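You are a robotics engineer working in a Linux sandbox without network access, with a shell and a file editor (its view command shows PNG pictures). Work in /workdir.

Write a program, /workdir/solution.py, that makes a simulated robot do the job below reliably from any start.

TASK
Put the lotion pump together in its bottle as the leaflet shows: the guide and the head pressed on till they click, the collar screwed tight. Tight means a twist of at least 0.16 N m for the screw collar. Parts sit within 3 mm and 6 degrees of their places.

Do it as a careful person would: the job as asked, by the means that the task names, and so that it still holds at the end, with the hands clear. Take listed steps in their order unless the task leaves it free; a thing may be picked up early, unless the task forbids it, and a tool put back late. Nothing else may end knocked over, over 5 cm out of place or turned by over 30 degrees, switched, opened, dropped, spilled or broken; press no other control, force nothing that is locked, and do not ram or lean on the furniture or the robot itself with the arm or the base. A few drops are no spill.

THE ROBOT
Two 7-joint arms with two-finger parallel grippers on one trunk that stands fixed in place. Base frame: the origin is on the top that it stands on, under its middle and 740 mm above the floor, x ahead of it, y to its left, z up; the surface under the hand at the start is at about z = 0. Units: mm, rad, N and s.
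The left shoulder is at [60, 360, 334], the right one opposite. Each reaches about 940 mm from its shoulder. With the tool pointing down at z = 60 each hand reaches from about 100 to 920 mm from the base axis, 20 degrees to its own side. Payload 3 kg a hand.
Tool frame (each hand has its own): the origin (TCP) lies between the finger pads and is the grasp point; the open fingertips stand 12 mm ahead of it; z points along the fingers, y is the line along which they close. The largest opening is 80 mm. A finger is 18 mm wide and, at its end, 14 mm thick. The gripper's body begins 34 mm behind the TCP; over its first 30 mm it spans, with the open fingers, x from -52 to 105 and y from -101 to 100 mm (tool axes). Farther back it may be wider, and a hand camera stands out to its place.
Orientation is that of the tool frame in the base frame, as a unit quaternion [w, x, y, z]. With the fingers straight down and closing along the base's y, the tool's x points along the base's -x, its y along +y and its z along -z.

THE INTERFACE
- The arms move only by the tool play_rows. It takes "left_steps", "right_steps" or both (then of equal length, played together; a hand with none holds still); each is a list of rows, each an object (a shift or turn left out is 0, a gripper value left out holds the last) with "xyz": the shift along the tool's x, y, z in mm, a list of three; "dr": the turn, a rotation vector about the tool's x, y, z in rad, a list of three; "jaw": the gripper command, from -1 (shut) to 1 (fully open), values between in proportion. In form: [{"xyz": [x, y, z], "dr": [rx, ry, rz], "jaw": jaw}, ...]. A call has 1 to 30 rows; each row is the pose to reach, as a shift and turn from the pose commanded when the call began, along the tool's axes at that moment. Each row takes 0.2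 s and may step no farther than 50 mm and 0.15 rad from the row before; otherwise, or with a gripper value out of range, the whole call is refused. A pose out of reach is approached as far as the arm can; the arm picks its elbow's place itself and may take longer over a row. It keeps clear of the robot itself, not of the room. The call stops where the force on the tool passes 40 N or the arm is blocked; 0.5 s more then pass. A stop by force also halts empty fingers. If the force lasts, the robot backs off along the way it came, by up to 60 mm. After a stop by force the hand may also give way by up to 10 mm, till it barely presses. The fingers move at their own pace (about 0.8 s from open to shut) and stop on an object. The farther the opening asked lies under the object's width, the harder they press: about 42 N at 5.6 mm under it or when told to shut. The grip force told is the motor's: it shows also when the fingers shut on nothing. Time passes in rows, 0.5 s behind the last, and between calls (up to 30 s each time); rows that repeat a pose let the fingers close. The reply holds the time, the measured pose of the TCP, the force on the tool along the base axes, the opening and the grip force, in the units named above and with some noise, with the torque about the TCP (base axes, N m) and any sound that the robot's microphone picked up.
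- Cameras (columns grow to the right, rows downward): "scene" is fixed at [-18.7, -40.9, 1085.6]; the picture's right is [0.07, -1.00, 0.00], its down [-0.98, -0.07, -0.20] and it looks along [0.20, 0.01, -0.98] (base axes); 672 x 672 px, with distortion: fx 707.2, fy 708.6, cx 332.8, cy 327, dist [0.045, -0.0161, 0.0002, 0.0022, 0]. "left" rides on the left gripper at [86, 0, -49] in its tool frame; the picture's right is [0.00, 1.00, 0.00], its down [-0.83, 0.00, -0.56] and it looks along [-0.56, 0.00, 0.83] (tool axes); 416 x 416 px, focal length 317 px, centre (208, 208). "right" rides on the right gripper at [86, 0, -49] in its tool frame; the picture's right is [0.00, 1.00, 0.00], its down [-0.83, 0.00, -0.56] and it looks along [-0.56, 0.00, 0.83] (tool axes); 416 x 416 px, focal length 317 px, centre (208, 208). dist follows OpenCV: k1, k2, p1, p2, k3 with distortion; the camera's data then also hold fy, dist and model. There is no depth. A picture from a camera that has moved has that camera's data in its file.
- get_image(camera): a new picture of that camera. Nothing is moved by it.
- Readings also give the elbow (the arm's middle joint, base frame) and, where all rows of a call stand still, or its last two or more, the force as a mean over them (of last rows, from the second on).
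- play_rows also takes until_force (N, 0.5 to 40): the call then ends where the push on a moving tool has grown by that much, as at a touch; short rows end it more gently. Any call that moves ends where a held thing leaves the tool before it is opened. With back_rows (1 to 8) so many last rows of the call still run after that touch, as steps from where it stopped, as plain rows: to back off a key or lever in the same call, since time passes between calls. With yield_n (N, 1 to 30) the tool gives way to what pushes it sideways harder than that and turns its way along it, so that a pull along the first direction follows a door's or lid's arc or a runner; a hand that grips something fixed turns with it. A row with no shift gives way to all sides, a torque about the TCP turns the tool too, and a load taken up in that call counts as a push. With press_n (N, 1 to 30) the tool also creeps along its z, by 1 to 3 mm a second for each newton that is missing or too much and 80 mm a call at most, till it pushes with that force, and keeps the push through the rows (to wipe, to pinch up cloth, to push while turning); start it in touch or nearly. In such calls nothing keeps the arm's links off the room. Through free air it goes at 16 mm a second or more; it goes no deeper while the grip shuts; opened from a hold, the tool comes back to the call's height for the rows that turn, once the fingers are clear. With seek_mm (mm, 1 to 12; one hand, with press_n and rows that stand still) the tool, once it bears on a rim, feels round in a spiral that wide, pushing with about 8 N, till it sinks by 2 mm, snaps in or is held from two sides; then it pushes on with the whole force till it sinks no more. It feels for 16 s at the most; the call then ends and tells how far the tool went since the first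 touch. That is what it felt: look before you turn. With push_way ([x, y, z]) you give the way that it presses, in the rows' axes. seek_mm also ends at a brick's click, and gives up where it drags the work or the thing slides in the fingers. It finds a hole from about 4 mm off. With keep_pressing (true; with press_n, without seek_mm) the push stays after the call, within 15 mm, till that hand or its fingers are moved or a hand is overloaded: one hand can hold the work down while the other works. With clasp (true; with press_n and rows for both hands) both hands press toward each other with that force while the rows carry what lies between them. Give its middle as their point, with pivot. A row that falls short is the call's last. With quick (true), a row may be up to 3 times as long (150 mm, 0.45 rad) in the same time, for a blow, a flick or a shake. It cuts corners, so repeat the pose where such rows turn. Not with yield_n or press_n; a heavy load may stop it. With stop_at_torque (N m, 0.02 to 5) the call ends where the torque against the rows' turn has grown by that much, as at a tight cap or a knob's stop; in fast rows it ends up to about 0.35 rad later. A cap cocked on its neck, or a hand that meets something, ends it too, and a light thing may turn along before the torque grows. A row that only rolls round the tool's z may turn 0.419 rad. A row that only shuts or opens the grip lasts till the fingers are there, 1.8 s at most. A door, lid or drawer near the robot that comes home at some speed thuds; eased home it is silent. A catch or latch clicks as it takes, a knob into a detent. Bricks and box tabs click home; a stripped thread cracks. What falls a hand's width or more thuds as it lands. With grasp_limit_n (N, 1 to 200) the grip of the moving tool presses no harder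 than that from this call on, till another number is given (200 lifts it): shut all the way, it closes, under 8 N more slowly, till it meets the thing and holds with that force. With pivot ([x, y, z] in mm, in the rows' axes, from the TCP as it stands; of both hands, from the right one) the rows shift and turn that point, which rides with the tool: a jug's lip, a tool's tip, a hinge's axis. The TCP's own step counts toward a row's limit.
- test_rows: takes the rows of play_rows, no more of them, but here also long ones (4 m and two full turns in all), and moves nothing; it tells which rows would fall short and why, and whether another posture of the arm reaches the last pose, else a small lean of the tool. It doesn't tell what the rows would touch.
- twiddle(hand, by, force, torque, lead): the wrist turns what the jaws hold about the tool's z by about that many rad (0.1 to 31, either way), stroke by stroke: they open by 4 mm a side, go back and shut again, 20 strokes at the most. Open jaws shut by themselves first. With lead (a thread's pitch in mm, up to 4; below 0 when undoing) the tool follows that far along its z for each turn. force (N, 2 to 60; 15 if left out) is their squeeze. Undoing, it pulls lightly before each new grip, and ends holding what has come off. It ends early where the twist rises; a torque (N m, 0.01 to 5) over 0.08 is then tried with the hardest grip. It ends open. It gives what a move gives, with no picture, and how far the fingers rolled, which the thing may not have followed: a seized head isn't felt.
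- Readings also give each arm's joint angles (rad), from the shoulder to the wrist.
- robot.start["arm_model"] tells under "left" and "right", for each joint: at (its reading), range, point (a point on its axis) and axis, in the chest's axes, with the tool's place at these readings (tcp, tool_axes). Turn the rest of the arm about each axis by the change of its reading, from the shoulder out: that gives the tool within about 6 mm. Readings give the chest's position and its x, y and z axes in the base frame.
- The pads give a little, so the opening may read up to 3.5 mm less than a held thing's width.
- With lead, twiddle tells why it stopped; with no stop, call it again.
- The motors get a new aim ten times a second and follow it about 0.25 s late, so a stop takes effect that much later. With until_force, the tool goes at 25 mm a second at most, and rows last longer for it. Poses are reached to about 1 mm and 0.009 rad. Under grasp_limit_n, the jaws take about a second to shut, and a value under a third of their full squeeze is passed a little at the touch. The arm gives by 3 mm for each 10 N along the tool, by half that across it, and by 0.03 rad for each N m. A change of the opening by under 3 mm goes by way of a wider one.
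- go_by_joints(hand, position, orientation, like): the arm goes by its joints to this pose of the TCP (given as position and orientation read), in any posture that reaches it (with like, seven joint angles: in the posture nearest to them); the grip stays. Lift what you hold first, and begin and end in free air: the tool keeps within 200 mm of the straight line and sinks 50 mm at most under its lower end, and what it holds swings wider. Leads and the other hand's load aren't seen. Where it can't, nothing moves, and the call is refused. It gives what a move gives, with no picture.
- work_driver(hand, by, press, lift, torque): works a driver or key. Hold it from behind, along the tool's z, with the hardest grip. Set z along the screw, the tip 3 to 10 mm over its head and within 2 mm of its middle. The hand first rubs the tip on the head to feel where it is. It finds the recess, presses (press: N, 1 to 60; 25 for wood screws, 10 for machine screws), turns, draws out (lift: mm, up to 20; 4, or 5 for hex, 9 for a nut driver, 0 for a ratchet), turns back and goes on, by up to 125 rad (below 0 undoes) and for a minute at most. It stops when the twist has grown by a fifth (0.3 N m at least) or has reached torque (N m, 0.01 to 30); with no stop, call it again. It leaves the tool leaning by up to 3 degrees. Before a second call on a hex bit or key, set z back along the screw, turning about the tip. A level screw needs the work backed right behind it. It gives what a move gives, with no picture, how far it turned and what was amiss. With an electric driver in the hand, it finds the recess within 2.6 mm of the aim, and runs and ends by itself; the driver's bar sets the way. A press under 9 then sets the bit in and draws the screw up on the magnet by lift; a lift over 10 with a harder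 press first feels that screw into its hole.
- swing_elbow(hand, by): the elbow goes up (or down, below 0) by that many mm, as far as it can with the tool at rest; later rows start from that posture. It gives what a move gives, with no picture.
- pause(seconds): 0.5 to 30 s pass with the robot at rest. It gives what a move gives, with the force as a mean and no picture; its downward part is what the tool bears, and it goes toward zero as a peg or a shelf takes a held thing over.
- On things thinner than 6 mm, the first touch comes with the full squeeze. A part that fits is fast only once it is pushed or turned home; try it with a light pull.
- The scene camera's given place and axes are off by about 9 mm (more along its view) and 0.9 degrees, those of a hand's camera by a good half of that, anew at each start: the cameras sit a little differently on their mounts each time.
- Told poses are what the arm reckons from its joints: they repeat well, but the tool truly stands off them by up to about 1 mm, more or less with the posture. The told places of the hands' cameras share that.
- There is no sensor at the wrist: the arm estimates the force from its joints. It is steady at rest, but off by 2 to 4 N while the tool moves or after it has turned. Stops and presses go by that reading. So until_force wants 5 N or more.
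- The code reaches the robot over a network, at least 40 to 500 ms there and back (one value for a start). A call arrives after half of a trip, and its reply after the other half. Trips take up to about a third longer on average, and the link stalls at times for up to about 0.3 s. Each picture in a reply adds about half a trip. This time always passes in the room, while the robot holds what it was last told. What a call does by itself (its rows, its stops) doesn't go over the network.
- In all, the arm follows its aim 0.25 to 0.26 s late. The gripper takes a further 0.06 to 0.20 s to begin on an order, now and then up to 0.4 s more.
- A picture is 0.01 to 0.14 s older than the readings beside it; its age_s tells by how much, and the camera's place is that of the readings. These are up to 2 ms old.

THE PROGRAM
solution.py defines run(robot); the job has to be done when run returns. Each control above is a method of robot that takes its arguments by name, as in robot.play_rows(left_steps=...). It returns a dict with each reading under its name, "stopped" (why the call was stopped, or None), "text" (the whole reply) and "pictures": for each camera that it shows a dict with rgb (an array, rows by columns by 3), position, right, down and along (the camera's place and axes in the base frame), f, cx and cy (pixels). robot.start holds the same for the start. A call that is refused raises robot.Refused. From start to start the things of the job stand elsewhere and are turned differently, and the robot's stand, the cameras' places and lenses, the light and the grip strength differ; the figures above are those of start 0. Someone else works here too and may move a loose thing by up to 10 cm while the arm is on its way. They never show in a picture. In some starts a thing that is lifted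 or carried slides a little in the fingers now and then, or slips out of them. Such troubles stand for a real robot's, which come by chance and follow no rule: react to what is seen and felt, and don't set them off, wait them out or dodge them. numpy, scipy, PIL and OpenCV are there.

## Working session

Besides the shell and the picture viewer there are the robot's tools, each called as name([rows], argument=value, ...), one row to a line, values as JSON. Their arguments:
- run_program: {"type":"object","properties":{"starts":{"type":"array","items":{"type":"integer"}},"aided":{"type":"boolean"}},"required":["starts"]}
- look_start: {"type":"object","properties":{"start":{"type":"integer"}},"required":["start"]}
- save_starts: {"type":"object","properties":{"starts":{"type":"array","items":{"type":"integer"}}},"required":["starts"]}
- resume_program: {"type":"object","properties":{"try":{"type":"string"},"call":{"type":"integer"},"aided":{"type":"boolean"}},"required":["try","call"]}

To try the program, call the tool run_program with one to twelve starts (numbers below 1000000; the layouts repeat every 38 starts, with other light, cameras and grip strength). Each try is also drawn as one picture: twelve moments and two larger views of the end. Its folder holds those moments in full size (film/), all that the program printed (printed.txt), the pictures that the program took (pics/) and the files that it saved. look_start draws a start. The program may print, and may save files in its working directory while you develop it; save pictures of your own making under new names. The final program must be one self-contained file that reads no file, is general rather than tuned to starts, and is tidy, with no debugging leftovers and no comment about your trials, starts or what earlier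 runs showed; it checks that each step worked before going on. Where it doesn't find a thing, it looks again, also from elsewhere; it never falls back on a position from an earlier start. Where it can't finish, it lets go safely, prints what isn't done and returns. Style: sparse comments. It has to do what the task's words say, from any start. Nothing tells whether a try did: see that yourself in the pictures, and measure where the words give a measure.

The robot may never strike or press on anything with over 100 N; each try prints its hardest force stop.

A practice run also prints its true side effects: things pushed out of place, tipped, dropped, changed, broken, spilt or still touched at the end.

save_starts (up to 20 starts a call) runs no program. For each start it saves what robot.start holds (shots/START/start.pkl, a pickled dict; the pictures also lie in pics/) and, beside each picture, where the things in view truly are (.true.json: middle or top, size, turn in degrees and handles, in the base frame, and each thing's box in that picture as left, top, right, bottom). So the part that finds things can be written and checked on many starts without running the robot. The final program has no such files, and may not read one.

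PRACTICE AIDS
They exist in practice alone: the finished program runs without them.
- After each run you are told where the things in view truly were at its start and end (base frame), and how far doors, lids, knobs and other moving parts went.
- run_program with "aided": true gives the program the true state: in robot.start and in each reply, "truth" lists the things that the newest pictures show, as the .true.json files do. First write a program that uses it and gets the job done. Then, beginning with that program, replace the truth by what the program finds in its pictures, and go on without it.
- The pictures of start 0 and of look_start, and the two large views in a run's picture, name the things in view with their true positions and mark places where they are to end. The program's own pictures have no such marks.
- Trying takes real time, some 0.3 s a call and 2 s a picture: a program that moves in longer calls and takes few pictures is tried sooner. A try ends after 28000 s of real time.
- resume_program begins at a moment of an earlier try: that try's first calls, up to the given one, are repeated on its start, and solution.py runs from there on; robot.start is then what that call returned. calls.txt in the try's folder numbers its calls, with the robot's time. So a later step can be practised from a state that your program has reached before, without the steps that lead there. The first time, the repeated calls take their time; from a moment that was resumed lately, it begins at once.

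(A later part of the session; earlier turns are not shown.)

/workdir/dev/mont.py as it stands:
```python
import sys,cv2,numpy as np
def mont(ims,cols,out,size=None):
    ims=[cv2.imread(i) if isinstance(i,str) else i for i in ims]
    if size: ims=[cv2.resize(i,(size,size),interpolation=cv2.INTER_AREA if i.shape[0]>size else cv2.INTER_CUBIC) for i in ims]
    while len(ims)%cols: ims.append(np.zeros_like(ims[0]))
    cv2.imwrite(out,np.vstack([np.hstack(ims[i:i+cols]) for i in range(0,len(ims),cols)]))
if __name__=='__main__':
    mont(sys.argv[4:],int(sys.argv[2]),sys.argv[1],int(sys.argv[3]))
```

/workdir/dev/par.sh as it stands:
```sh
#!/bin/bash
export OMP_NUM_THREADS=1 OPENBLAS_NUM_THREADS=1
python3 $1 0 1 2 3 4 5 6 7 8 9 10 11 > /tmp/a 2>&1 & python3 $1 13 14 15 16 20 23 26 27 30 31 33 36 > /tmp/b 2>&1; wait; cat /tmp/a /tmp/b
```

```bash
cd /workdir && ls && wc -l src/*.py && cat src/00_math.py src/10_kin.py src/20_solids.py
```

```text
data
dev
pics
runs
shots
solution.py
src
start0
view
   66 src/00_math.py
   79 src/10_kin.py
   82 src/20_solids.py
  130 src/30_shapes.py
  168 src/40_view.py
  155 src/60_arm.py
  680 total
"""Assembles the lotion pump in its bottle. Lengths in mm, angles in rad, base frame."""
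import itertools

import cv2
import numpy as np
from scipy.ndimage import map_coordinates, maximum_filter
from scipy.spatial.transform import Rotation

EX, EY, EZ = np.eye(3)
DOWN = np.diag([-1.0, 1.0, -1.0])


class Trouble(Exception):
    """A step did not work."""


def norm(v):
    return np.linalg.norm(v, axis=-1)


def unit(v):
    return v / np.maximum(norm(v), 1e-9)[..., None]


def turn(vector):
    return Rotation.from_rotvec(vector).as_matrix()


def turn_of(R):
    return Rotation.from_matrix(R).as_rotvec()


def about(axis, angle):
    angle = np.asarray(angle, float)
    i, j = (axis + 1) % 3, (axis + 2) % 3
    R = np.zeros(angle.shape + (3, 3))
    R[..., axis, axis] = 1
    R[..., i, i] = R[..., j, j] = np.cos(angle)
    R[..., j, i] = np.sin(angle)
    R[..., i, j] = -R[..., j, i]
    return R


def pose(R=np.eye(3), p=(0, 0, 0)):
    R, p = np.asarray(R, float), np.asarray(p, float)
    T = np.zeros(np.broadcast_shapes(R.shape[:-2], p.shape[:-1]) + (4, 4))
    T[..., :3, :3], T[..., :3, 3], T[..., 3, 3] = R, p, 1
    return T


def shift(x=0, y=0, z=0):
    return pose(p=(x, y, z))


def inv(T):
    return np.linalg.inv(T)


def apply(T, points):
    return np.asarray(points, float) @ T[:3, :3].T + T[:3, 3]


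def wrap(angle):
    return (angle + np.pi) % (2 * np.pi) - np.pi


# Arm kinematics

UPPER_ARM = np.array([82.5, 0, 316])
FOREARM = np.array([-82.5, 0, 384])
WRIST_TO_TCP = np.array([-88.0, 0, 207])


class Chain:
    def __init__(self, model, chest):
        self.shoulder = np.add(model['point'][0], chest)
        self.low, self.high = np.array(model['range']).T
        self.signs = np.ones(7)
        self.signs[::2] = np.sign(model['axis'][0][2])

    def frames(self, q):
        """Poses of the upper arm, forearm, wrist and tool."""
        q = np.moveaxis(q * self.signs, -1, 0)
        upper = about(2, q[0]) @ about(1, q[1]) @ about(2, q[2])
        fore = upper @ about(1, q[3])
        rolled = fore @ about(2, q[4])
        bent = rolled @ about(1, q[5])
        elbow = self.shoulder + upper @ UPPER_ARM
        wrist = elbow + fore @ FOREARM
        return (pose(upper, elbow), pose(rolled, wrist), pose(bent, wrist),
                pose(bent @ about(2, q[6]), wrist + bent @ WRIST_TO_TCP))

    def tool(self, q):
        return self.frames(q)[3]

    def slack(self, q):
        return np.minimum(q - self.low, self.high - q).min(-1)

    def postures(self, T, step=0.06):
        """Joint angles that reach the poses T, and the index of the pose that each reaches."""
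        T = np.reshape(T, (-1, 1, 4, 4))
        q7 = np.arange(self.low[6], self.high[6], step) * self.signs[6]
        bent = T[..., :3, :3] @ about(2, -q7)
        back = np.einsum('...ji,...j', bent, self.shoulder - T[..., :3, 3]) + WRIST_TO_TCP
        a, b = norm(UPPER_ARM), norm(FOREARM)
        with np.errstate(invalid='ignore'):
            q4 = np.arccos((norm(back) ** 2 - a * a - b * b) / (2 * a * b)) + np.arccos(UPPER_ARM @ FOREARM / (a * b))
            seen = -(about(1, -q4) @ UPPER_ARM + FOREARM)
            spread = np.arccos(seen[..., 2] / np.hypot(back[..., 0], back[..., 2]))
        index, column = np.nonzero(np.isfinite(spread))
        bent, back, q4, seen, spread = (v[index, column] for v in (bent, back, q4, seen, spread))
        found = []
        for wrist_side in (1, -1):
            q6 = wrist_side * spread - np.arctan2(back[:, 0], back[:, 2])
            w = np.einsum('nij,nj->ni', about(1, q6), back)
            q5 = np.arctan2(0, seen[:, 0]) - np.arctan2(w[:, 1], w[:, 0])
            U = bent @ about(1, -q6) @ about(2, -q5) @ about(1, -q4)
            for s in (1, -1):
                q = wrap(np.stack([np.arctan2(s * U[:, 1, 2], s * U[:, 0, 2]), s * np.arccos(U[:, 2, 2].clip(-1, 1)),
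                                   np.arctan2(s * U[:, 2, 1], -s * U[:, 2, 0]), q4, q5, q6], 1))
                found.append(np.c_[q, q7[column]] * self.signs)
        q, index = np.concatenate(found), np.tile(index, 4)
        within = self.slack(q) > 0
        return q[within], index[within]

    def jacobian(self, q):
        T = self.tool(q[..., None, :] + np.vstack([np.zeros(7), 1e-5 * np.eye(7)]))
        return T[..., 0, :, :], np.swapaxes(pose_gap(T[..., :1, :, :], T[..., 1:, :, :]), -1, -2) / 1e-5

    def follow(self, q, T, rounds=3):
        """The postures next to q that reach the nearby poses T; NaN where there is none."""
        for _ in range(rounds):
            here, J = self.jacobian(q)
            Jt = np.swapaxes(J, -1, -2)
            step = (Jt @ np.linalg.solve(J @ Jt + 25 * np.eye(6), pose_gap(here, T)[..., None]))[..., 0]
            q = q + step.clip(-0.3, 0.3)
        return np.where((norm(pose_gap(self.tool(q), T)) < 1)[..., None], q, np.nan)


def pose_gap(A, B):
    """Shift and small turn from A to B, the turn weighted as at a 300 mm lever."""
    twist = np.cross(A[..., :3, :3], B[..., :3, :3], axis=-2).sum(-1) / 2
    return np.concatenate([B[..., :3, 3] - A[..., :3, 3], 300 * twist], -1)


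# Obstacles are prisms (pose, half sizes, corner radius); the arm is a set of spheres (x, y, z, radius).

def box(x0, x1, y0, y1, z0, z1):
    return shift((x0 + x1) / 2, (y0 + y1) / 2, (z0 + z1) / 2), np.array([x1 - x0, y1 - y0, z1 - z0]) / 2, 0


def cylinder(radius, z0, z1, x=0, y=0):
    return shift(x, y, (z0 + z1) / 2), np.array([0, 0, z1 - z0]) / 2, radius


def placed(T, solids):
    return [(T @ S, half, radius) for S, half, radius in solids]


def distance(solids, points, horizon=130):
    """Distance from each point to the nearest solid, capped at the horizon."""
    flat = np.reshape(points, (-1, 3)).T.astype(np.float32, order='C')
    nearest = np.full(flat.shape[1], horizon, np.float32)
    if not flat.size:
        return nearest.reshape(np.shape(points)[:-1])
    low, high = flat.min(1), flat.max(1)
    for T, half, radius in solids:
        if norm(T[:3, 3] - T[:3, 3].clip(low, high)) > norm(half) + radius + horizon:
            continue
        T = T.astype(np.float32)
        x, y, z = np.abs(T[:3, :3].T @ (flat - T[:3, 3:])) - half[:, None].astype(np.float32)
        side = np.sqrt(np.maximum(x, 0) ** 2 + np.maximum(y, 0) ** 2) + np.minimum(np.maximum(x, y), 0) - radius
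        d = np.sqrt(np.maximum(side, 0) ** 2 + np.maximum(z, 0) ** 2) + np.minimum(np.maximum(side, z), 0)
        np.minimum(nearest, d, out=nearest)
    return nearest.reshape(np.shape(points)[:-1])


def carried(T, spheres):
    return spheres[:, :3] @ np.swapaxes(T[..., :3, :3], -1, -2) + T[..., None, :3, 3]


def gap(solids, T, spheres):
    return (distance(solids, carried(T, spheres)) - spheres[:, 3]).min(-1)


TABLE = [box(-150, 800, -850, 850, -200, 0)]
WALLS = [box(725, 1200, -1000, 1000, 0, 1500), box(-600, 800, 880, 1200, 0, 1500), box(-600, 800, -1200, -880, 0, 1500),
         box(-600, 800, -1000, 1000, 900, 1500)]
POST = [cylinder(48, 0, 62), cylinder(30, 0, 90), box(-105, 70, -26, 26, 82, 106), cylinder(24, 0, 1200, -10),
        box(-200, 60, -110, 110, 780, 1200)]
ARM_BASES = [solid for y in (360, -360) for solid in (
    cylinder(70, 0, 390, 60, y), cylinder(88, 0, 150, 56, y), box(-110, 85, y - 108, y + 108, 0, 110))]
ROOM = TABLE + WALLS + POST + ARM_BASES

PALM = np.array([(0, y, -55, 21) for y in range(-84, 85, 21)] + [(0, y, -90, 23) for y in range(-80, 81, 40)]
                + [(x, y, -39, 5) for x in (-14, 14) for y in range(-96, 97, 16)]
                + [(-38, 0, -62, 25), (92, 0, -62, 22), (58, 0, -80, 14), (-48, -48, -135, 28), (0, 75, -112, 20)]
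                + [(0, 0, z, 48) for z in (-140, -195, -250)], float)
WRIST = np.array([(0, 70, 0, 55), (0, -70, 0, 55), (0, 70, -100, 42), (0, -70, -100, 42), (0, 0, 0, 58),
                  (0, 0, -200, 75), (0, 0, -290, 62)], float)
ELBOW = np.array([(0, 55, 0, 62), (0, -55, 0, 62)], float)
SHOULDER = np.array([(-82.5, 0, -60, 64), (-82.5, 0, -150, 66), (-82.5, 0, -235, 80)], float)


def fingers(opening):
    one = [(x, y, z, 1) for x in (-8, 8) for y in (1, 13) for z in (11, -5)]
    one += [(-3, 7, 5, 7), (3, 7, 5, 7), (0, 17, -14, 10), (0, 20, -27, 11)]
    return np.array([(x, s * (opening / 2 + y), z, r) for s in (1, -1) for x, y, z, r in one])



def first_hit(solids, origins, rays, swell=0):
    """For each ray, the multiple of it at which it enters a solid; infinite where it enters none."""
    nearest = np.full(np.broadcast_shapes(np.shape(origins), np.shape(rays))[:-1], np.inf)
    for T, half, radius in solids:
        o = np.moveaxis((origins - T[:3, 3]) @ T[:3, :3], -1, 0)
        d = np.moveaxis(rays @ T[:3, :3], -1, 0) + 1e-9
        spans = [(-o[k] / d[k], (half[k] + swell) / np.abs(d[k])) for k in ((2,) if radius else (0, 1, 2))]
        if radius:
            flat = d[0] ** 2 + d[1] ** 2
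            inside = flat * (radius + swell) ** 2 - (o[0] * d[1] - o[1] * d[0]) ** 2
            spans.append((-(o[0] * d[0] + o[1] * d[1]) / flat, np.sign(inside) * np.sqrt(np.abs(inside)) / flat))
        enter = np.maximum.reduce([middle - reach for middle, reach in spans]).clip(0)
        leave = np.minimum.reduce([middle + reach for middle, reach in spans])
        nearest = np.where((enter < leave) & (enter < nearest), enter, nearest)
    return nearest
```

```bash
cd /workdir && cat src/30_shapes.py src/40_view.py
```

```text
# An outline is a list of short pieces: centre, direction times length, signed radius, side that it must face.

def ring(radius, height, x=0, y=0, weight=1):
    angle = np.linspace(0, 2 * np.pi, int(8 + radius), endpoint=False)
    pieces = np.zeros((len(angle), 10))
    pieces[:, :3] = about(2, angle)[:, :, 0] * radius + [x, y, height]
    pieces[:, 3:6] = about(2, angle)[:, :, 1] * radius * angle[1] * weight
    return pieces


def rod(p, q, radius=0, facing=(0, 0, 0), weight=1, count=0):
    step = np.subtract(q, p)
    count = count or int(1 + 0.9 * norm(step) ** 0.55)
    return np.array([[*(p + step * (k + 0.5) / count), *(step * weight / count), r, *facing]
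                     for k in range(count) for r in {radius, -radius}])


def wall(radius, low, high, x=0, y=0, weight=1):
    return rod((x, y, low), (x, y, high), radius, weight=weight)


def loop(corners, weight=1):
    return np.vstack([rod(p, q, weight=weight) for p, q in zip(corners, corners[1:] + corners[:1])])


def frame(x, y, height, weight=1):
    return loop([(-x, -y, height), (x, -y, height), (x, y, height), (-x, y, height)], weight)


def rounded_box(half, height, radius):
    pieces = []
    for a, b, c in ((EX, EY, EZ), (EY, EZ, EX), (EZ, EX, EY)):
        for side in (b + c, b - c, c - b, -b - c):
            ends = [(side + way) * np.subtract(half, radius) + height * EZ for way in (a, -a)]
            pieces.append(rod(*ends, radius, unit(side)))
    return np.vstack(pieces)


class Shape:
    """A thing's solids, visible outline, coloured spots and resting tilts; its origin is the middle of its foot."""

    def __init__(self, solids, outline, spots, tilts=(0,), period=0):
        self.solids, self.pieces, self.period = solids, np.vstack(outline), period
        self.spots = {tone: np.array(points, float)[:, :3] for tone, points in spots.items()}
        self.rests = about(0, np.radians(tilts))
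        self.hull = np.vstack([apply(T, np.vstack([ring(radius, z)[:, :3] for z in (-half[2], half[2])]) if radius
                                     else half * list(itertools.product((-1, 1), repeat=3))) for T, half, radius in solids])
        self.height = self.hull[:, 2].max()
        self.middle = self.height / 2 * EZ
        self.size = norm(self.hull - self.middle).max()

    def outline(self, eyes):
        """Points and directions of the outline as seen from each eye; hidden pieces get no length."""
        centre, along, radius, facing = np.split(self.pieces, [3, 6, 7], axis=1)
        across = np.cross(unit(along), eyes[:, None] - centre)
        near = np.minimum(np.abs(radius) / (norm(across)[..., None] + 1e-9), 1)
        out = np.sign(radius) * np.sqrt(1 - near ** 2) * unit(across) + near * np.cross(unit(across), unit(along))
        points = centre + np.abs(radius) * out
        shown = (near[..., 0] < 1) & ((out * facing).sum(-1) >= 0.7 * norm(facing))
        shown &= np.isinf(first_hit(self.solids, points, eyes[:, None] - points, -0.1)) | (norm(facing) > 0)
        used = shown.any(0)
        return points[:, used], (along * shown[..., None])[:, used]


def axis_spots(*heights):
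    return np.outer(heights, EZ)


def board(x, y, pegs):
    return Shape([box(-x, x, -y, y, 0, 9)] + [cylinder(r, 9, top, u, v) for u, v, r, _, top in pegs],
                 [frame(x, y, 9), frame(x, y, 0, 0.5)] + [ring(r, top, u, v) for u, v, *radii, top in pegs for r in radii if r],
                 {'wood': [(u * x, v * y, 9) for u in (-0.9, -0.3, 0.3, 0.9) for v in (-0.9, -0.3, 0.3, 0.9)]},
                 period=2 * np.pi)


SLANT = pose(about(1, -1.08))
SHAPES = {
    'holder': Shape(
        [box(-75, 75, -55, 55, 0, 10), box(-75, -48, -55, 55, 0, 38), box(48, 75, -55, 55, 0, 38),
         box(-75, 75, -55, -27.5, 0, 38), box(-75, 75, 27.5, 55, 0, 38)],
        [frame(75, 55, 38), frame(48, 27.5, 38), frame(75, 55, 10), frame(48, 27.5, 10)],
        {'green': np.vstack([frame(68, 48, 36)[::3], frame(55, 34, 36)[::3]])}, period=np.pi),
    'large board': board(95, 110, [(-58, -22, 18.5, 14, 39), (10, -23, 8.5, 5, 39)]),
    'small board': board(85, 100, [(-44, 50, 14.5, 11, 22), (-49, -62, 7, 4, 18), (7, -62, 6, 0, 22)]),
    'leaflet': Shape(
        placed(SLANT, [box(0, 300, -210, 210, -4, 0)]),
        [loop([apply(SLANT, (v, u, 0)) for v, u in ((0, -210), (0, 210), (300, 210), (300, -210))])],
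        {'edgy': apply(SLANT, [(v, u, 0) for v in (30, 60, 90) for u in range(-190, 191, 38)]),
         'green': apply(SLANT, [(20, u, 0) for u in range(-190, -55, 13)])}, period=2 * np.pi),
    'bottle': Shape(
        [box(-47.5, 47.5, -27, 27, 0, 112), cylinder(17.5, 112, 134)],
        [rounded_box((47.5, 27, 56), 56, 6), ring(17.5, 134), ring(13.75, 134), wall(17.5, 113, 133)]
        + [loop([(-34.5, y, 75), (34.5, y, 75), (34.5, y, 85), (-34.5, y, 85)]) for y in (-27, 27)],
        {'green': [(x, 27, 80) for x in (-28, -10, 10, 28)]}, (0, 90), np.pi),
    'barrel': Shape(
        [cylinder(9.3, 0, 8), cylinder(13, 8, 86), cylinder(17.5, 70, 73)],
        [ring(9.3, 0, weight=0.5), ring(13, 8, weight=0.5), wall(13, 8, 70), ring(17.5, 70), ring(17.5, 73), wall(13, 73, 86),
         ring(13, 86), ring(10.7, 86)],
        {'edgy': axis_spots(8, 40, 70, 84)}, (0, 86, 180)),
    'tube': Shape(
        [cylinder(4.5, 0, 64), cylinder(10, 64, 76)],
        [ring(4.5, 0), wall(4.5, 0, 64), ring(10, 64), wall(10, 64, 76), ring(10, 76), ring(7, 76)],
        {'blue': ring(7, 71)[::4]}, (0, 85, 180)),
    'ball': Shape(
        [cylinder(4.2, 1.9, 10.1), cylinder(0.1, 0, 12)],
        [rod(6 * EZ - way, 6 * EZ + way, 6) for way in Rotation.random(16, 1).apply(0.75 * EZ)],
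        {'glinting': axis_spots(7)}),
    'spring': Shape(
        [cylinder(9.25, 0, 40)],
        [ring(9.25, height, weight=0.5) for height in np.linspace(1, 40, 13)],
        {'glinting': axis_spots(6, 20, 34)}, (0, 90)),
    'plunger': Shape(
        [cylinder(10, 0, 12), cylinder(6, 12, 62)],
        [ring(10, 0), wall(10, 0, 12), ring(10, 12), ring(6, 12), wall(6, 12, 62), ring(6, 62)],
        {'orange': ring(8, 8)[::4]}, (0, 95, 180)),
    'guide': Shape(
        [cylinder(10.2, 0, 8), cylinder(13, 8, 18)],
        [ring(7, 0), ring(10.2, 1, weight=0.5), wall(10.2, 1, 8), ring(13, 8), wall(13, 8, 18), ring(13, 18), ring(6.4, 18)],
        {'edgy': ring(9, 14)[::4]}, (0, 66, 90, 180)),
    'collar': Shape(
        [cylinder(21.2, 0, 20.5), cylinder(20, 20.5, 22)],
        [ring(18.5, 0, weight=0.5), ring(21.2, 0), wall(21.2, 0, 20.5), ring(21.2, 20.5), ring(13.7, 22)],
        {'dark': ring(16, 12)[::3]}, (0, 90, 180)),
    'head': Shape(
        [cylinder(13, 0, 16), cylinder(16, 16, 22), cylinder(6, 22, 24), box(0, 57, -3, 3, 15, 21)],
        [ring(6.3, 0), ring(13, 0), wall(13, 0, 12), ring(16, 16), wall(16, 16, 22), ring(16, 22), rod((17, 0, 18), (52, 0, 18), 4.4)],
        {'dark': [(-8, 0, 14), (0, 8, 14), (0, -8, 14), (25, 0, 18), (38, 0, 18), (50, 0, 17)]}, (0, 180), 2 * np.pi),
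}


# Seeing

CAMERA = pose(np.transpose([[0, 1, 0], [-0.827, 0, -0.5622], [-0.5622, 0, 0.827]]), (85.9, 0, -48.7))

PAD_EDGES = [((7.4, 1.5, 10.1), (7.5, 9, 10.15)), ((9.3, 9.33, 8.3), (9.3, 9.39, -5.1)), ((7.8, 7.96, -6.8), (-8.2, 7.96, -6.8)),
             ((-8.7, 1.5, -6.1), (-8.7, 7.5, -6.2)), ((9.1, 2, -6.3), (9.1, 8, -6.3))]


def blurred(image, sigma):
    return cv2.GaussianBlur(image, (0, 0), sigma)


def ramp(values, low, high):
    return np.clip((values - low) / (high - low), 0, 1)


def finger_solids(opening):
    one = [box(-9.5, 9.5, -0.5, 15, -6.5, 12.5), box(-11, 11, 8, 24, -14, -4), box(-12, 12, 14, 34, -40, -12)]
    return [solid for side in (0, np.pi) for solid in placed(pose(about(2, side)) @ shift(y=opening / 2), one)]


def finger_shape(opening):
    edges = [np.add(ends, (0, opening / 2, 0)) * (1, side, 1) for ends in PAD_EDGES for side in (1, -1)]
    return Shape([cylinder(1, 0, 1)], [rod(*ends, count=8) for ends in edges], {})


def nudged(T, x, centre):
    """The poses T shifted by x[:3] and turned by x[3:] about their own point `centre`."""
    R = turn(np.reshape(x, (-1, 6))[:, 3:]).reshape(np.shape(x)[:-1] + (3, 3)) @ T[..., :3, :3]
    return pose(R, T[..., :3, 3] + (T[..., :3, :3] - R) @ centre + x[..., :3])


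class View:
    """One picture from a hand camera, as maps of edge direction and of colour."""

    def __init__(self, arm, picture, opening):
        self.arm, self.opening, self.rgb = arm, opening, np.asarray(picture['rgb'])
        axes = Rotation.from_matrix(np.transpose([picture[key] for key in ('right', 'down', 'along')]))
        self.tool = pose(axes.as_matrix(), picture['position']) @ inv(CAMERA)
        self.focus, self.centre = picture['f'], complex(picture['cx'] - 0.5, picture['cy'] - 0.5)
        mixed = self.rgb @ np.float32([[1, 0.9, 0.5], [1, -0.9, 0.5], [1, 0, -1]])
        mixed = blurred(mixed, 0.75) - blurred(mixed, 3.5)
        slope = cv2.Scharr(mixed, -1, 1, 0) + 1j * cv2.Scharr(mixed, -1, 0, 1)
        slope /= np.median(np.abs(slope[::3, ::3]), (0, 1)) + 12
        energy = (np.abs(slope) ** 2).sum(-1)
        self.maps = {0: (slope ** 2).sum(-1) / (3 * blurred(energy, 2) + 7)}
        self.fingers = placed(self.tool, finger_solids(opening))
        self.shade([])

    @property
    def T(self):
        return self.tool @ self.arm.mount

    def edges(self, blur):
        """Edge strength, about 1 on a clear edge, with twice the angle of its normal as the phase."""
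        if blur not in self.maps:
            sharp = self.maps[0]
            self.maps[blur] = (blurred(sharp.real, blur) + 1j * blurred(sharp.imag, blur)) * float(np.hypot(1, blur / 0.8))
        return self.maps[blur]

    def tone(self, name):
        if name not in self.maps:
            logs = np.log(blurred(self.rgb.astype(np.float32), 0.8) + 8)
            red, yellow, light = logs[..., 0] - logs[..., 1], logs[..., 1] - logs[..., 2], logs.mean(-1)
            grey = np.hypot(red, yellow) < max(0.25, np.quantile(np.hypot(red, yellow), 0.05))
            red, yellow = red - np.median(red[grey]), yellow - np.median(yellow[grey])
            around = cv2.medianBlur((light * 45).astype(np.uint8), 71) / np.float32(45)
            fine = blurred(ramp(cv2.morphologyEx(logs[..., 2], cv2.MORPH_TOPHAT, np.ones((7, 7))), 0.1, 0.5), 2)
            clear = self.edges(0) * ramp(np.abs(self.edges(1)), 0.2, 0.45)
            edgy = blurred(np.abs(clear), 4)
            curved = edgy - np.hypot(blurred(clear.real, 4), blurred(clear.imag, 4))
            tones = {'green': ramp(-red, 0.12, 0.25) * ramp(yellow, -0.06, 0.02),
                     'blue': ramp(-red, 0.1, 0.25) * ramp(-yellow, 0.1, 0.25),
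                     'orange': ramp(red, 0.36, 0.55) * ramp(yellow, 0.1, 0.3),
                     'wood': ramp(red, 0.08, 0.18) * ramp(yellow, 0.15, 0.3),
                     'dark': ramp(around - light, 0.25, 0.6) * ramp(np.hypot(red, yellow), 0.3, 0.15),
                     'glinting': ramp(fine, 0.02, 0.3), 'edgy': ramp(edgy + 2 * curved, 0.03, 0.3)}
            self.maps.update({key: value.astype(np.float16) for key, value in tones.items()})
        return self.maps[name]

    def pixel(self, points):
        return self.centre + self.focus * (points[..., 0] + 1j * points[..., 1]) / np.maximum(points[..., 2], 1)

    def at(self, image, pixels):
        scale = image.shape[0] / self.rgb.shape[0]
        rows, columns = (((v + 0.5) * scale).clip(0, n - 1).astype(int) for v, n in zip((pixels.imag, pixels.real), image.shape))
        return image[rows, columns]

    def rays(self):
        rows, columns = np.mgrid[1.5:self.rgb.shape[0]:4, 1.5:self.rgb.shape[1]:4]
        return np.dstack([columns - self.centre.real, rows - self.centre.imag, 0 * rows + self.focus]) / self.focus @ self.T[:3, :3].T

    def shade(self, solids):
        """Notes how far the camera sees before these solids are in the way."""
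        self.depth = first_hit(solids, self.T[:3, 3], self.rays(), 0.5)
        self.depth[[0, -1]] = self.depth[:, [0, -1]] = -np.inf

    def sees(self, points, pixels):
        return (points[..., 2] > 20) & (points[..., 2] < self.at(self.depth, pixels) + 5)

    def trace(self, shape, local):
        """The outline for poses in the camera's frame: its points, pixels, normals and visible lengths."""
        turned, origin = np.swapaxes(local[:, :3, :3], 1, 2).astype(np.float32), local[:, None, :3, 3].astype(np.float32)
        eyes = -(turned * origin).sum(-1)
        _, first, group = np.unique(np.round(unit(eyes - shape.middle) * 9) @ [1, 32, 1024], True, True)
        points, along = (v.astype(np.float32)[group] for v in shape.outline(eyes[first]))
        there = points @ turned + origin
        pixels = self.pixel(there)
        step = 10 * (self.pixel(there + 0.1 * along @ turned) - pixels)
        length = np.abs(step)
        return points, pixels, 1j * step / (length + 1e-6), length * self.sees(there, pixels)

    def shows(self, shape, poses):
        middle = apply(inv(self.T), poses[..., :3, 3] + poses[..., :3, :3] @ shape.middle)
        return (middle[..., 2] > 30) & (np.abs(middle[..., :2]).max(-1) < middle[..., 2] * self.centre.real / self.focus + shape.size)


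def match(shape, poses, views, blur):
    """For each pose, how many pixels of its outline lie on edges and how many are in view."""
    found, total = np.zeros((2, len(poses)))
    for view in views:
        near = view.shows(shape, poses)
        if near.any():
            _, pixels, normals, lengths = view.trace(shape, inv(view.T) @ poses[near])
            found[near] += (lengths * (view.at(view.edges(blur), pixels) * normals.conj() ** 2).real.clip(-0.3, 0.8)).sum(-1)
            total[near] += lengths.sum(-1)
    return found / 0.8, total


def climb(merit, starts, centre, spread, blurs=(3, 3, 2, 2, 1, 1, 1), tries=60):
    """Random search round each start with shrinking steps, dropping the poorer starts; the best come first."""
    chance = np.random.default_rng(0)
    for k, blur in enumerate(blurs):
        steps = chance.normal(size=(len(starts), tries, 6)) * spread * 0.65 ** k
        steps[:, 0] = 0
        trials = nudged(starts[:, None], steps, centre)
        merits = merit(trials.reshape(-1, 4, 4), blur).reshape(len(starts), -1)
        order = np.argsort(-merits.max(1))[:max(4, int(0.75 * len(starts)))]
        starts, best = trials[order, merits.argmax(1)[order]], merits.max(1)[order]
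    return starts, best


def settle(sights, spread, reaches=(2.5, 2, 1.5, 1, 1)):
    """Least squares for the x that lays the outlines sights(x) on the edges; x is expected within the spread."""
    free = np.diag(spread)[np.nonzero(spread)]
    x = np.zeros(len(free))
    offsets = np.linspace(-5, 5, 31)
    for reach in reaches:
        aims = []
        for view, shape, local, trust in sights(x @ free):
            points, pixels, normals, lengths = (v[0] for v in view.trace(shape, local[None]))
            line = pixels[:, None] + offsets * normals[:, None]
            edge = map_coordinates(view.edges(0), [line.imag, line.real], order=1)
            edge = np.maximum((edge * normals[:, None].conj() ** 2).real, 1e-3) ** 2
            near = edge * np.exp(-0.5 * (offsets / reach) ** 2)
            edge *= np.abs(offsets - offsets[near.argmax(1), None]) < 1.5
            aims.append((view, points, (line * edge).sum(1) / edge.sum(1), normals.conj() * np.sqrt(trust * lengths * near.max(1))))

        def misses(x):
            return np.concatenate([((view.pixel(apply(sight[2], points)) - aim) * weight).real
                                   for (view, points, aim, weight), sight in zip(aims, sights(x @ free))] + [x])

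        here = misses(x)
        slopes = np.transpose([misses(x + step) - here for step in 1e-3 * np.eye(len(x))]) * 1e3
        x -= np.linalg.lstsq(slopes, here)[0]
    return x @ free
```

```bash
cd /workdir && cat src/60_arm.py lab.py cal1.py ref.py par.sh
```

```text
# Moving

class Arm:
    def __init__(self, rig, side):
        self.rig, self.side = rig, side
        self.chain = Chain(rig.reply['arm_model'][side], rig.reply['chest position'])
        self.outward = np.sign(self.chain.shoulder[1])
        self.rest = np.array([-0.4 * self.outward, -0.7, 0.9 * self.outward, 2.1, 0, 1.5, 0]) * self.chain.signs
        self.load = np.zeros((0, 4))

    def read(self, name):
        return np.array(self.rig.reply[f'{self.side}_{name}'])

    @property
    def q(self):
        return self.read('joint angles')

    @property
    def opening(self):
        return float(self.read('opening'))

    @property
    def T(self):
        return pose(Rotation.from_quat(np.roll(self.read('orientation'), -1)).as_matrix(), self.read('position'))

    def as_solids(self):
        upper, fore, _, tool = self.chain.frames(self.q)
        hinge = pose(about(2, self.q[0] * self.chain.signs[0]) @ about(0, np.pi / 2), self.chain.shoulder)
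        return ([cylinder(100, 130, 390, *self.chain.shoulder[:2])] + placed(hinge, [cylinder(100, -165, 165)])
                + placed(upper, [cylinder(105, -316, 0, -82.5), box(-110, 90, -140, 140, -90, 90)])
                + placed(fore, [box(-90, 90, -150, 150, -384, 90)]) + placed(tool, [box(-90, 140, -135, 135, -320, 40)]))

    def clearance(self, q, solids, opening=80):
        upper, fore, _, tool = self.chain.frames(q)
        hand = np.vstack([PALM, fingers(opening), self.load])
        room = np.minimum.reduce([gap(solids, tool, hand), gap(solids, fore, WRIST) - 5, gap(solids, upper, ELBOW) - 5])
        hinge = about(2, q[..., 0] * self.chain.signs[0])[..., None, :, 1]
        body = np.concatenate([carried(upper, SHOULDER), self.chain.shoulder + hinge * [[-70], [70]]], -2)
        near = np.concatenate([carried(tool, hand), carried(fore, WRIST[:5])], -2)
        sizes = np.r_[hand[:, 3], WRIST[:5, 3]][:, None] + np.r_[SHOULDER[:, 3], 62, 62]
        return np.minimum(room, (norm(near[..., None, :] - body[..., None, :, :]) - sizes).min((-1, -2)) - 15)

    def strain(self, q):
        """How awkward postures are: twisted, or close to a limit or a singularity."""
        slack = np.maximum(np.minimum(q - self.chain.low, self.chain.high - q) * [1, 1, 1, 2, 1, 1, 1] - 0.06, 1e-4)
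        return (0.12 * q[..., 2] ** 2 + 0.08 * q[..., 4] ** 2 + (0.08 / slack).max(-1)
                + 4 * np.maximum(1.05 - q[..., 3], 0) + 0.5 * np.maximum(np.abs(q[..., 1]) - 1, 0)
                + 6 * np.maximum(np.abs(q[..., 0] + q[..., 2]) - 2.8, 0))

    def plan(self, paths, solids, opening=80, margin=2, keep=5):
        """For each short path of tool poses, the best posture to begin it in and its cost."""
        paths = np.asarray(paths)
        postures, costs = np.zeros((len(paths), 7)), np.full(len(paths), np.inf)
        q, index = self.chain.postures(paths[:, 0])
        travel = 0.12 * np.abs(q - self.q).max(-1, initial=0)
        order = np.lexsort((self.strain(q) + travel, index))
        rank = np.arange(len(order)) - np.searchsorted(index[order], index[order])
        order = order[np.isin(rank, [0, 2, 5, 9, 14, 20, 28, 38][:keep])]
        first, index, travel = q[order], index[order], travel[order]
        q, worst = first, np.zeros(len(first))
        for step in range(paths.shape[1]):
            if step:
                q = self.chain.follow(q, paths[index, step])
            worst = np.maximum(worst, self.strain(q))
            fine = worst < 4
            fine[fine] = self.clearance(q[fine], solids, opening) > (margin if step else max(margin, 8))
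            q, first, index, travel, worst = (v[fine] for v in (q, first, index, travel, worst))
        for k in np.argsort(-worst - travel):
            postures[index[k]], costs[index[k]] = first[k], worst[k] + travel[k]
        return postures, costs

    def route(self, goal, solids):
        """Postures leading to the goal, clear all the way: straight, or through two growing trees."""
        start = self.q
        ends = self.clearance(np.array([start, goal]), solids, self.opening)

        def free(a, b):
            q = np.linspace(a, b, int(np.abs(b - a).max() / 0.03) + 3)
            leeway = ends - 2 + 100 * np.abs(q[:, None] - [start, goal]).max(-1)
            return (self.clearance(q, solids, self.opening) > np.minimum(22, leeway.min(-1))).all()

        if free(start, goal):
            return [goal]
        trees = [[[start]], [[goal]]]
        for tree in trees:
            T = self.chain.tool(tree[0][0])
            for way in (EZ, -T[:3, 2], unit(EZ + EX)):
                path = tree[0]
                for rise in (40, 90, 150):
                    q = self.chain.follow(path[-1], shift(*way * rise) @ T, 5)
                    if not (self.chain.slack(q) > 0.03 and free(path[-1], q)):
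                        break
                    path = path + [q]
                    tree.append(path)
        pairs = sorted(itertools.product(*trees), key=lambda pair: len(pair[0] + pair[1]))
        found = next((a + b[::-1] for a, b in pairs if free(a[-1], b[-1])), None)
        for attempt in range(600):
            if found:
                break
            aim = start + (goal - start) * self.rig.chance.random() + self.rig.chance.normal(0, 0.3 + attempt / 500, 7)
            aim = aim.clip(self.chain.low + 0.1, self.chain.high - 0.1)
            reached = []
            for tree in trees:
                path = min(tree, key=lambda p: norm(p[-1] - aim))
                short = path[-1] + 0.4 * (aim - path[-1])
                if free(path[-1], aim):
                    reached.append(path + [aim])
                    tree.append(path + [aim])
                elif free(path[-1], short):
                    tree.append(path + [short])
            if len(reached) == 2:
                found = reached[0] + reached[1][-2::-1]
        if not found:
            raise Trouble('no clear way for the arm')
        kept = [0]
        while kept[-1] < len(found) - 1:
            here = kept[-1]
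            kept.append(next(k for k in range(len(found) - 1, here, -1) if k == here + 1 or free(found[here], found[k])))
        return [found[k] for k in kept[1:]]

    def go(self, goal, solids):
        if np.abs(goal - self.q).max() > 0.004:
            for q in self.route(goal, solids):
                self.swing(q)

    def swing(self, goal):
        """A straight move in joint space, in legs short enough for the robot to take them as they are."""
        line = self.chain.tool(np.linspace(self.q, goal, 21))[:, :3, 3]
        if (norm(line - np.linspace(line[0], line[-1], 21)).max() > 120
                or line[:, 2].min() < min(line[0, 2], line[-1, 2]) - 30):
            self.swing((self.q + goal) / 2)
            return self.swing(goal)
        T = self.chain.tool(goal)
        reply = self.rig.call('go_by_joints', hand=self.side, position=T[:3, 3].tolist(), like=goal.tolist(),
                              orientation=np.roll(Rotation.from_matrix(T[:3, :3]).as_quat(), 1).tolist())
        if reply['stopped']:
            raise Trouble(f"a move was stopped ({reply['stopped']})")

    def play(self, rows, **options):
        return self.rig.call('play_rows', **{f'{self.side}_steps': rows}, **options)

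    def move(self, T, stride=25, jaw=None, **options):
        """A straight move of the tool to the pose T."""
        step = inv(self.T) @ T
        d, w = step[:3, 3], turn_of(step[:3, :3])
        count = min(int(max(norm(d) / stride, norm(w) / 0.12)) + 1, 30)
        grip = {} if jaw is None else {'jaw': jaw / 40 - 1}
        return self.play([{'xyz': (d * k / count).tolist(), 'dr': (w * k / count).tolist(), **grip}
                          for k in range(1, count + 1)], **options)

    def grip(self, opening, **options):
        self.play([{'jaw': float(np.clip(opening / 40 - 1, -1, 1))}], **options)
        return self.opening

cat: lab.py: No such file or directory
cat: cal1.py: No such file or directory
cat: ref.py: No such file or directory
cat: par.sh: No such file or directory
```

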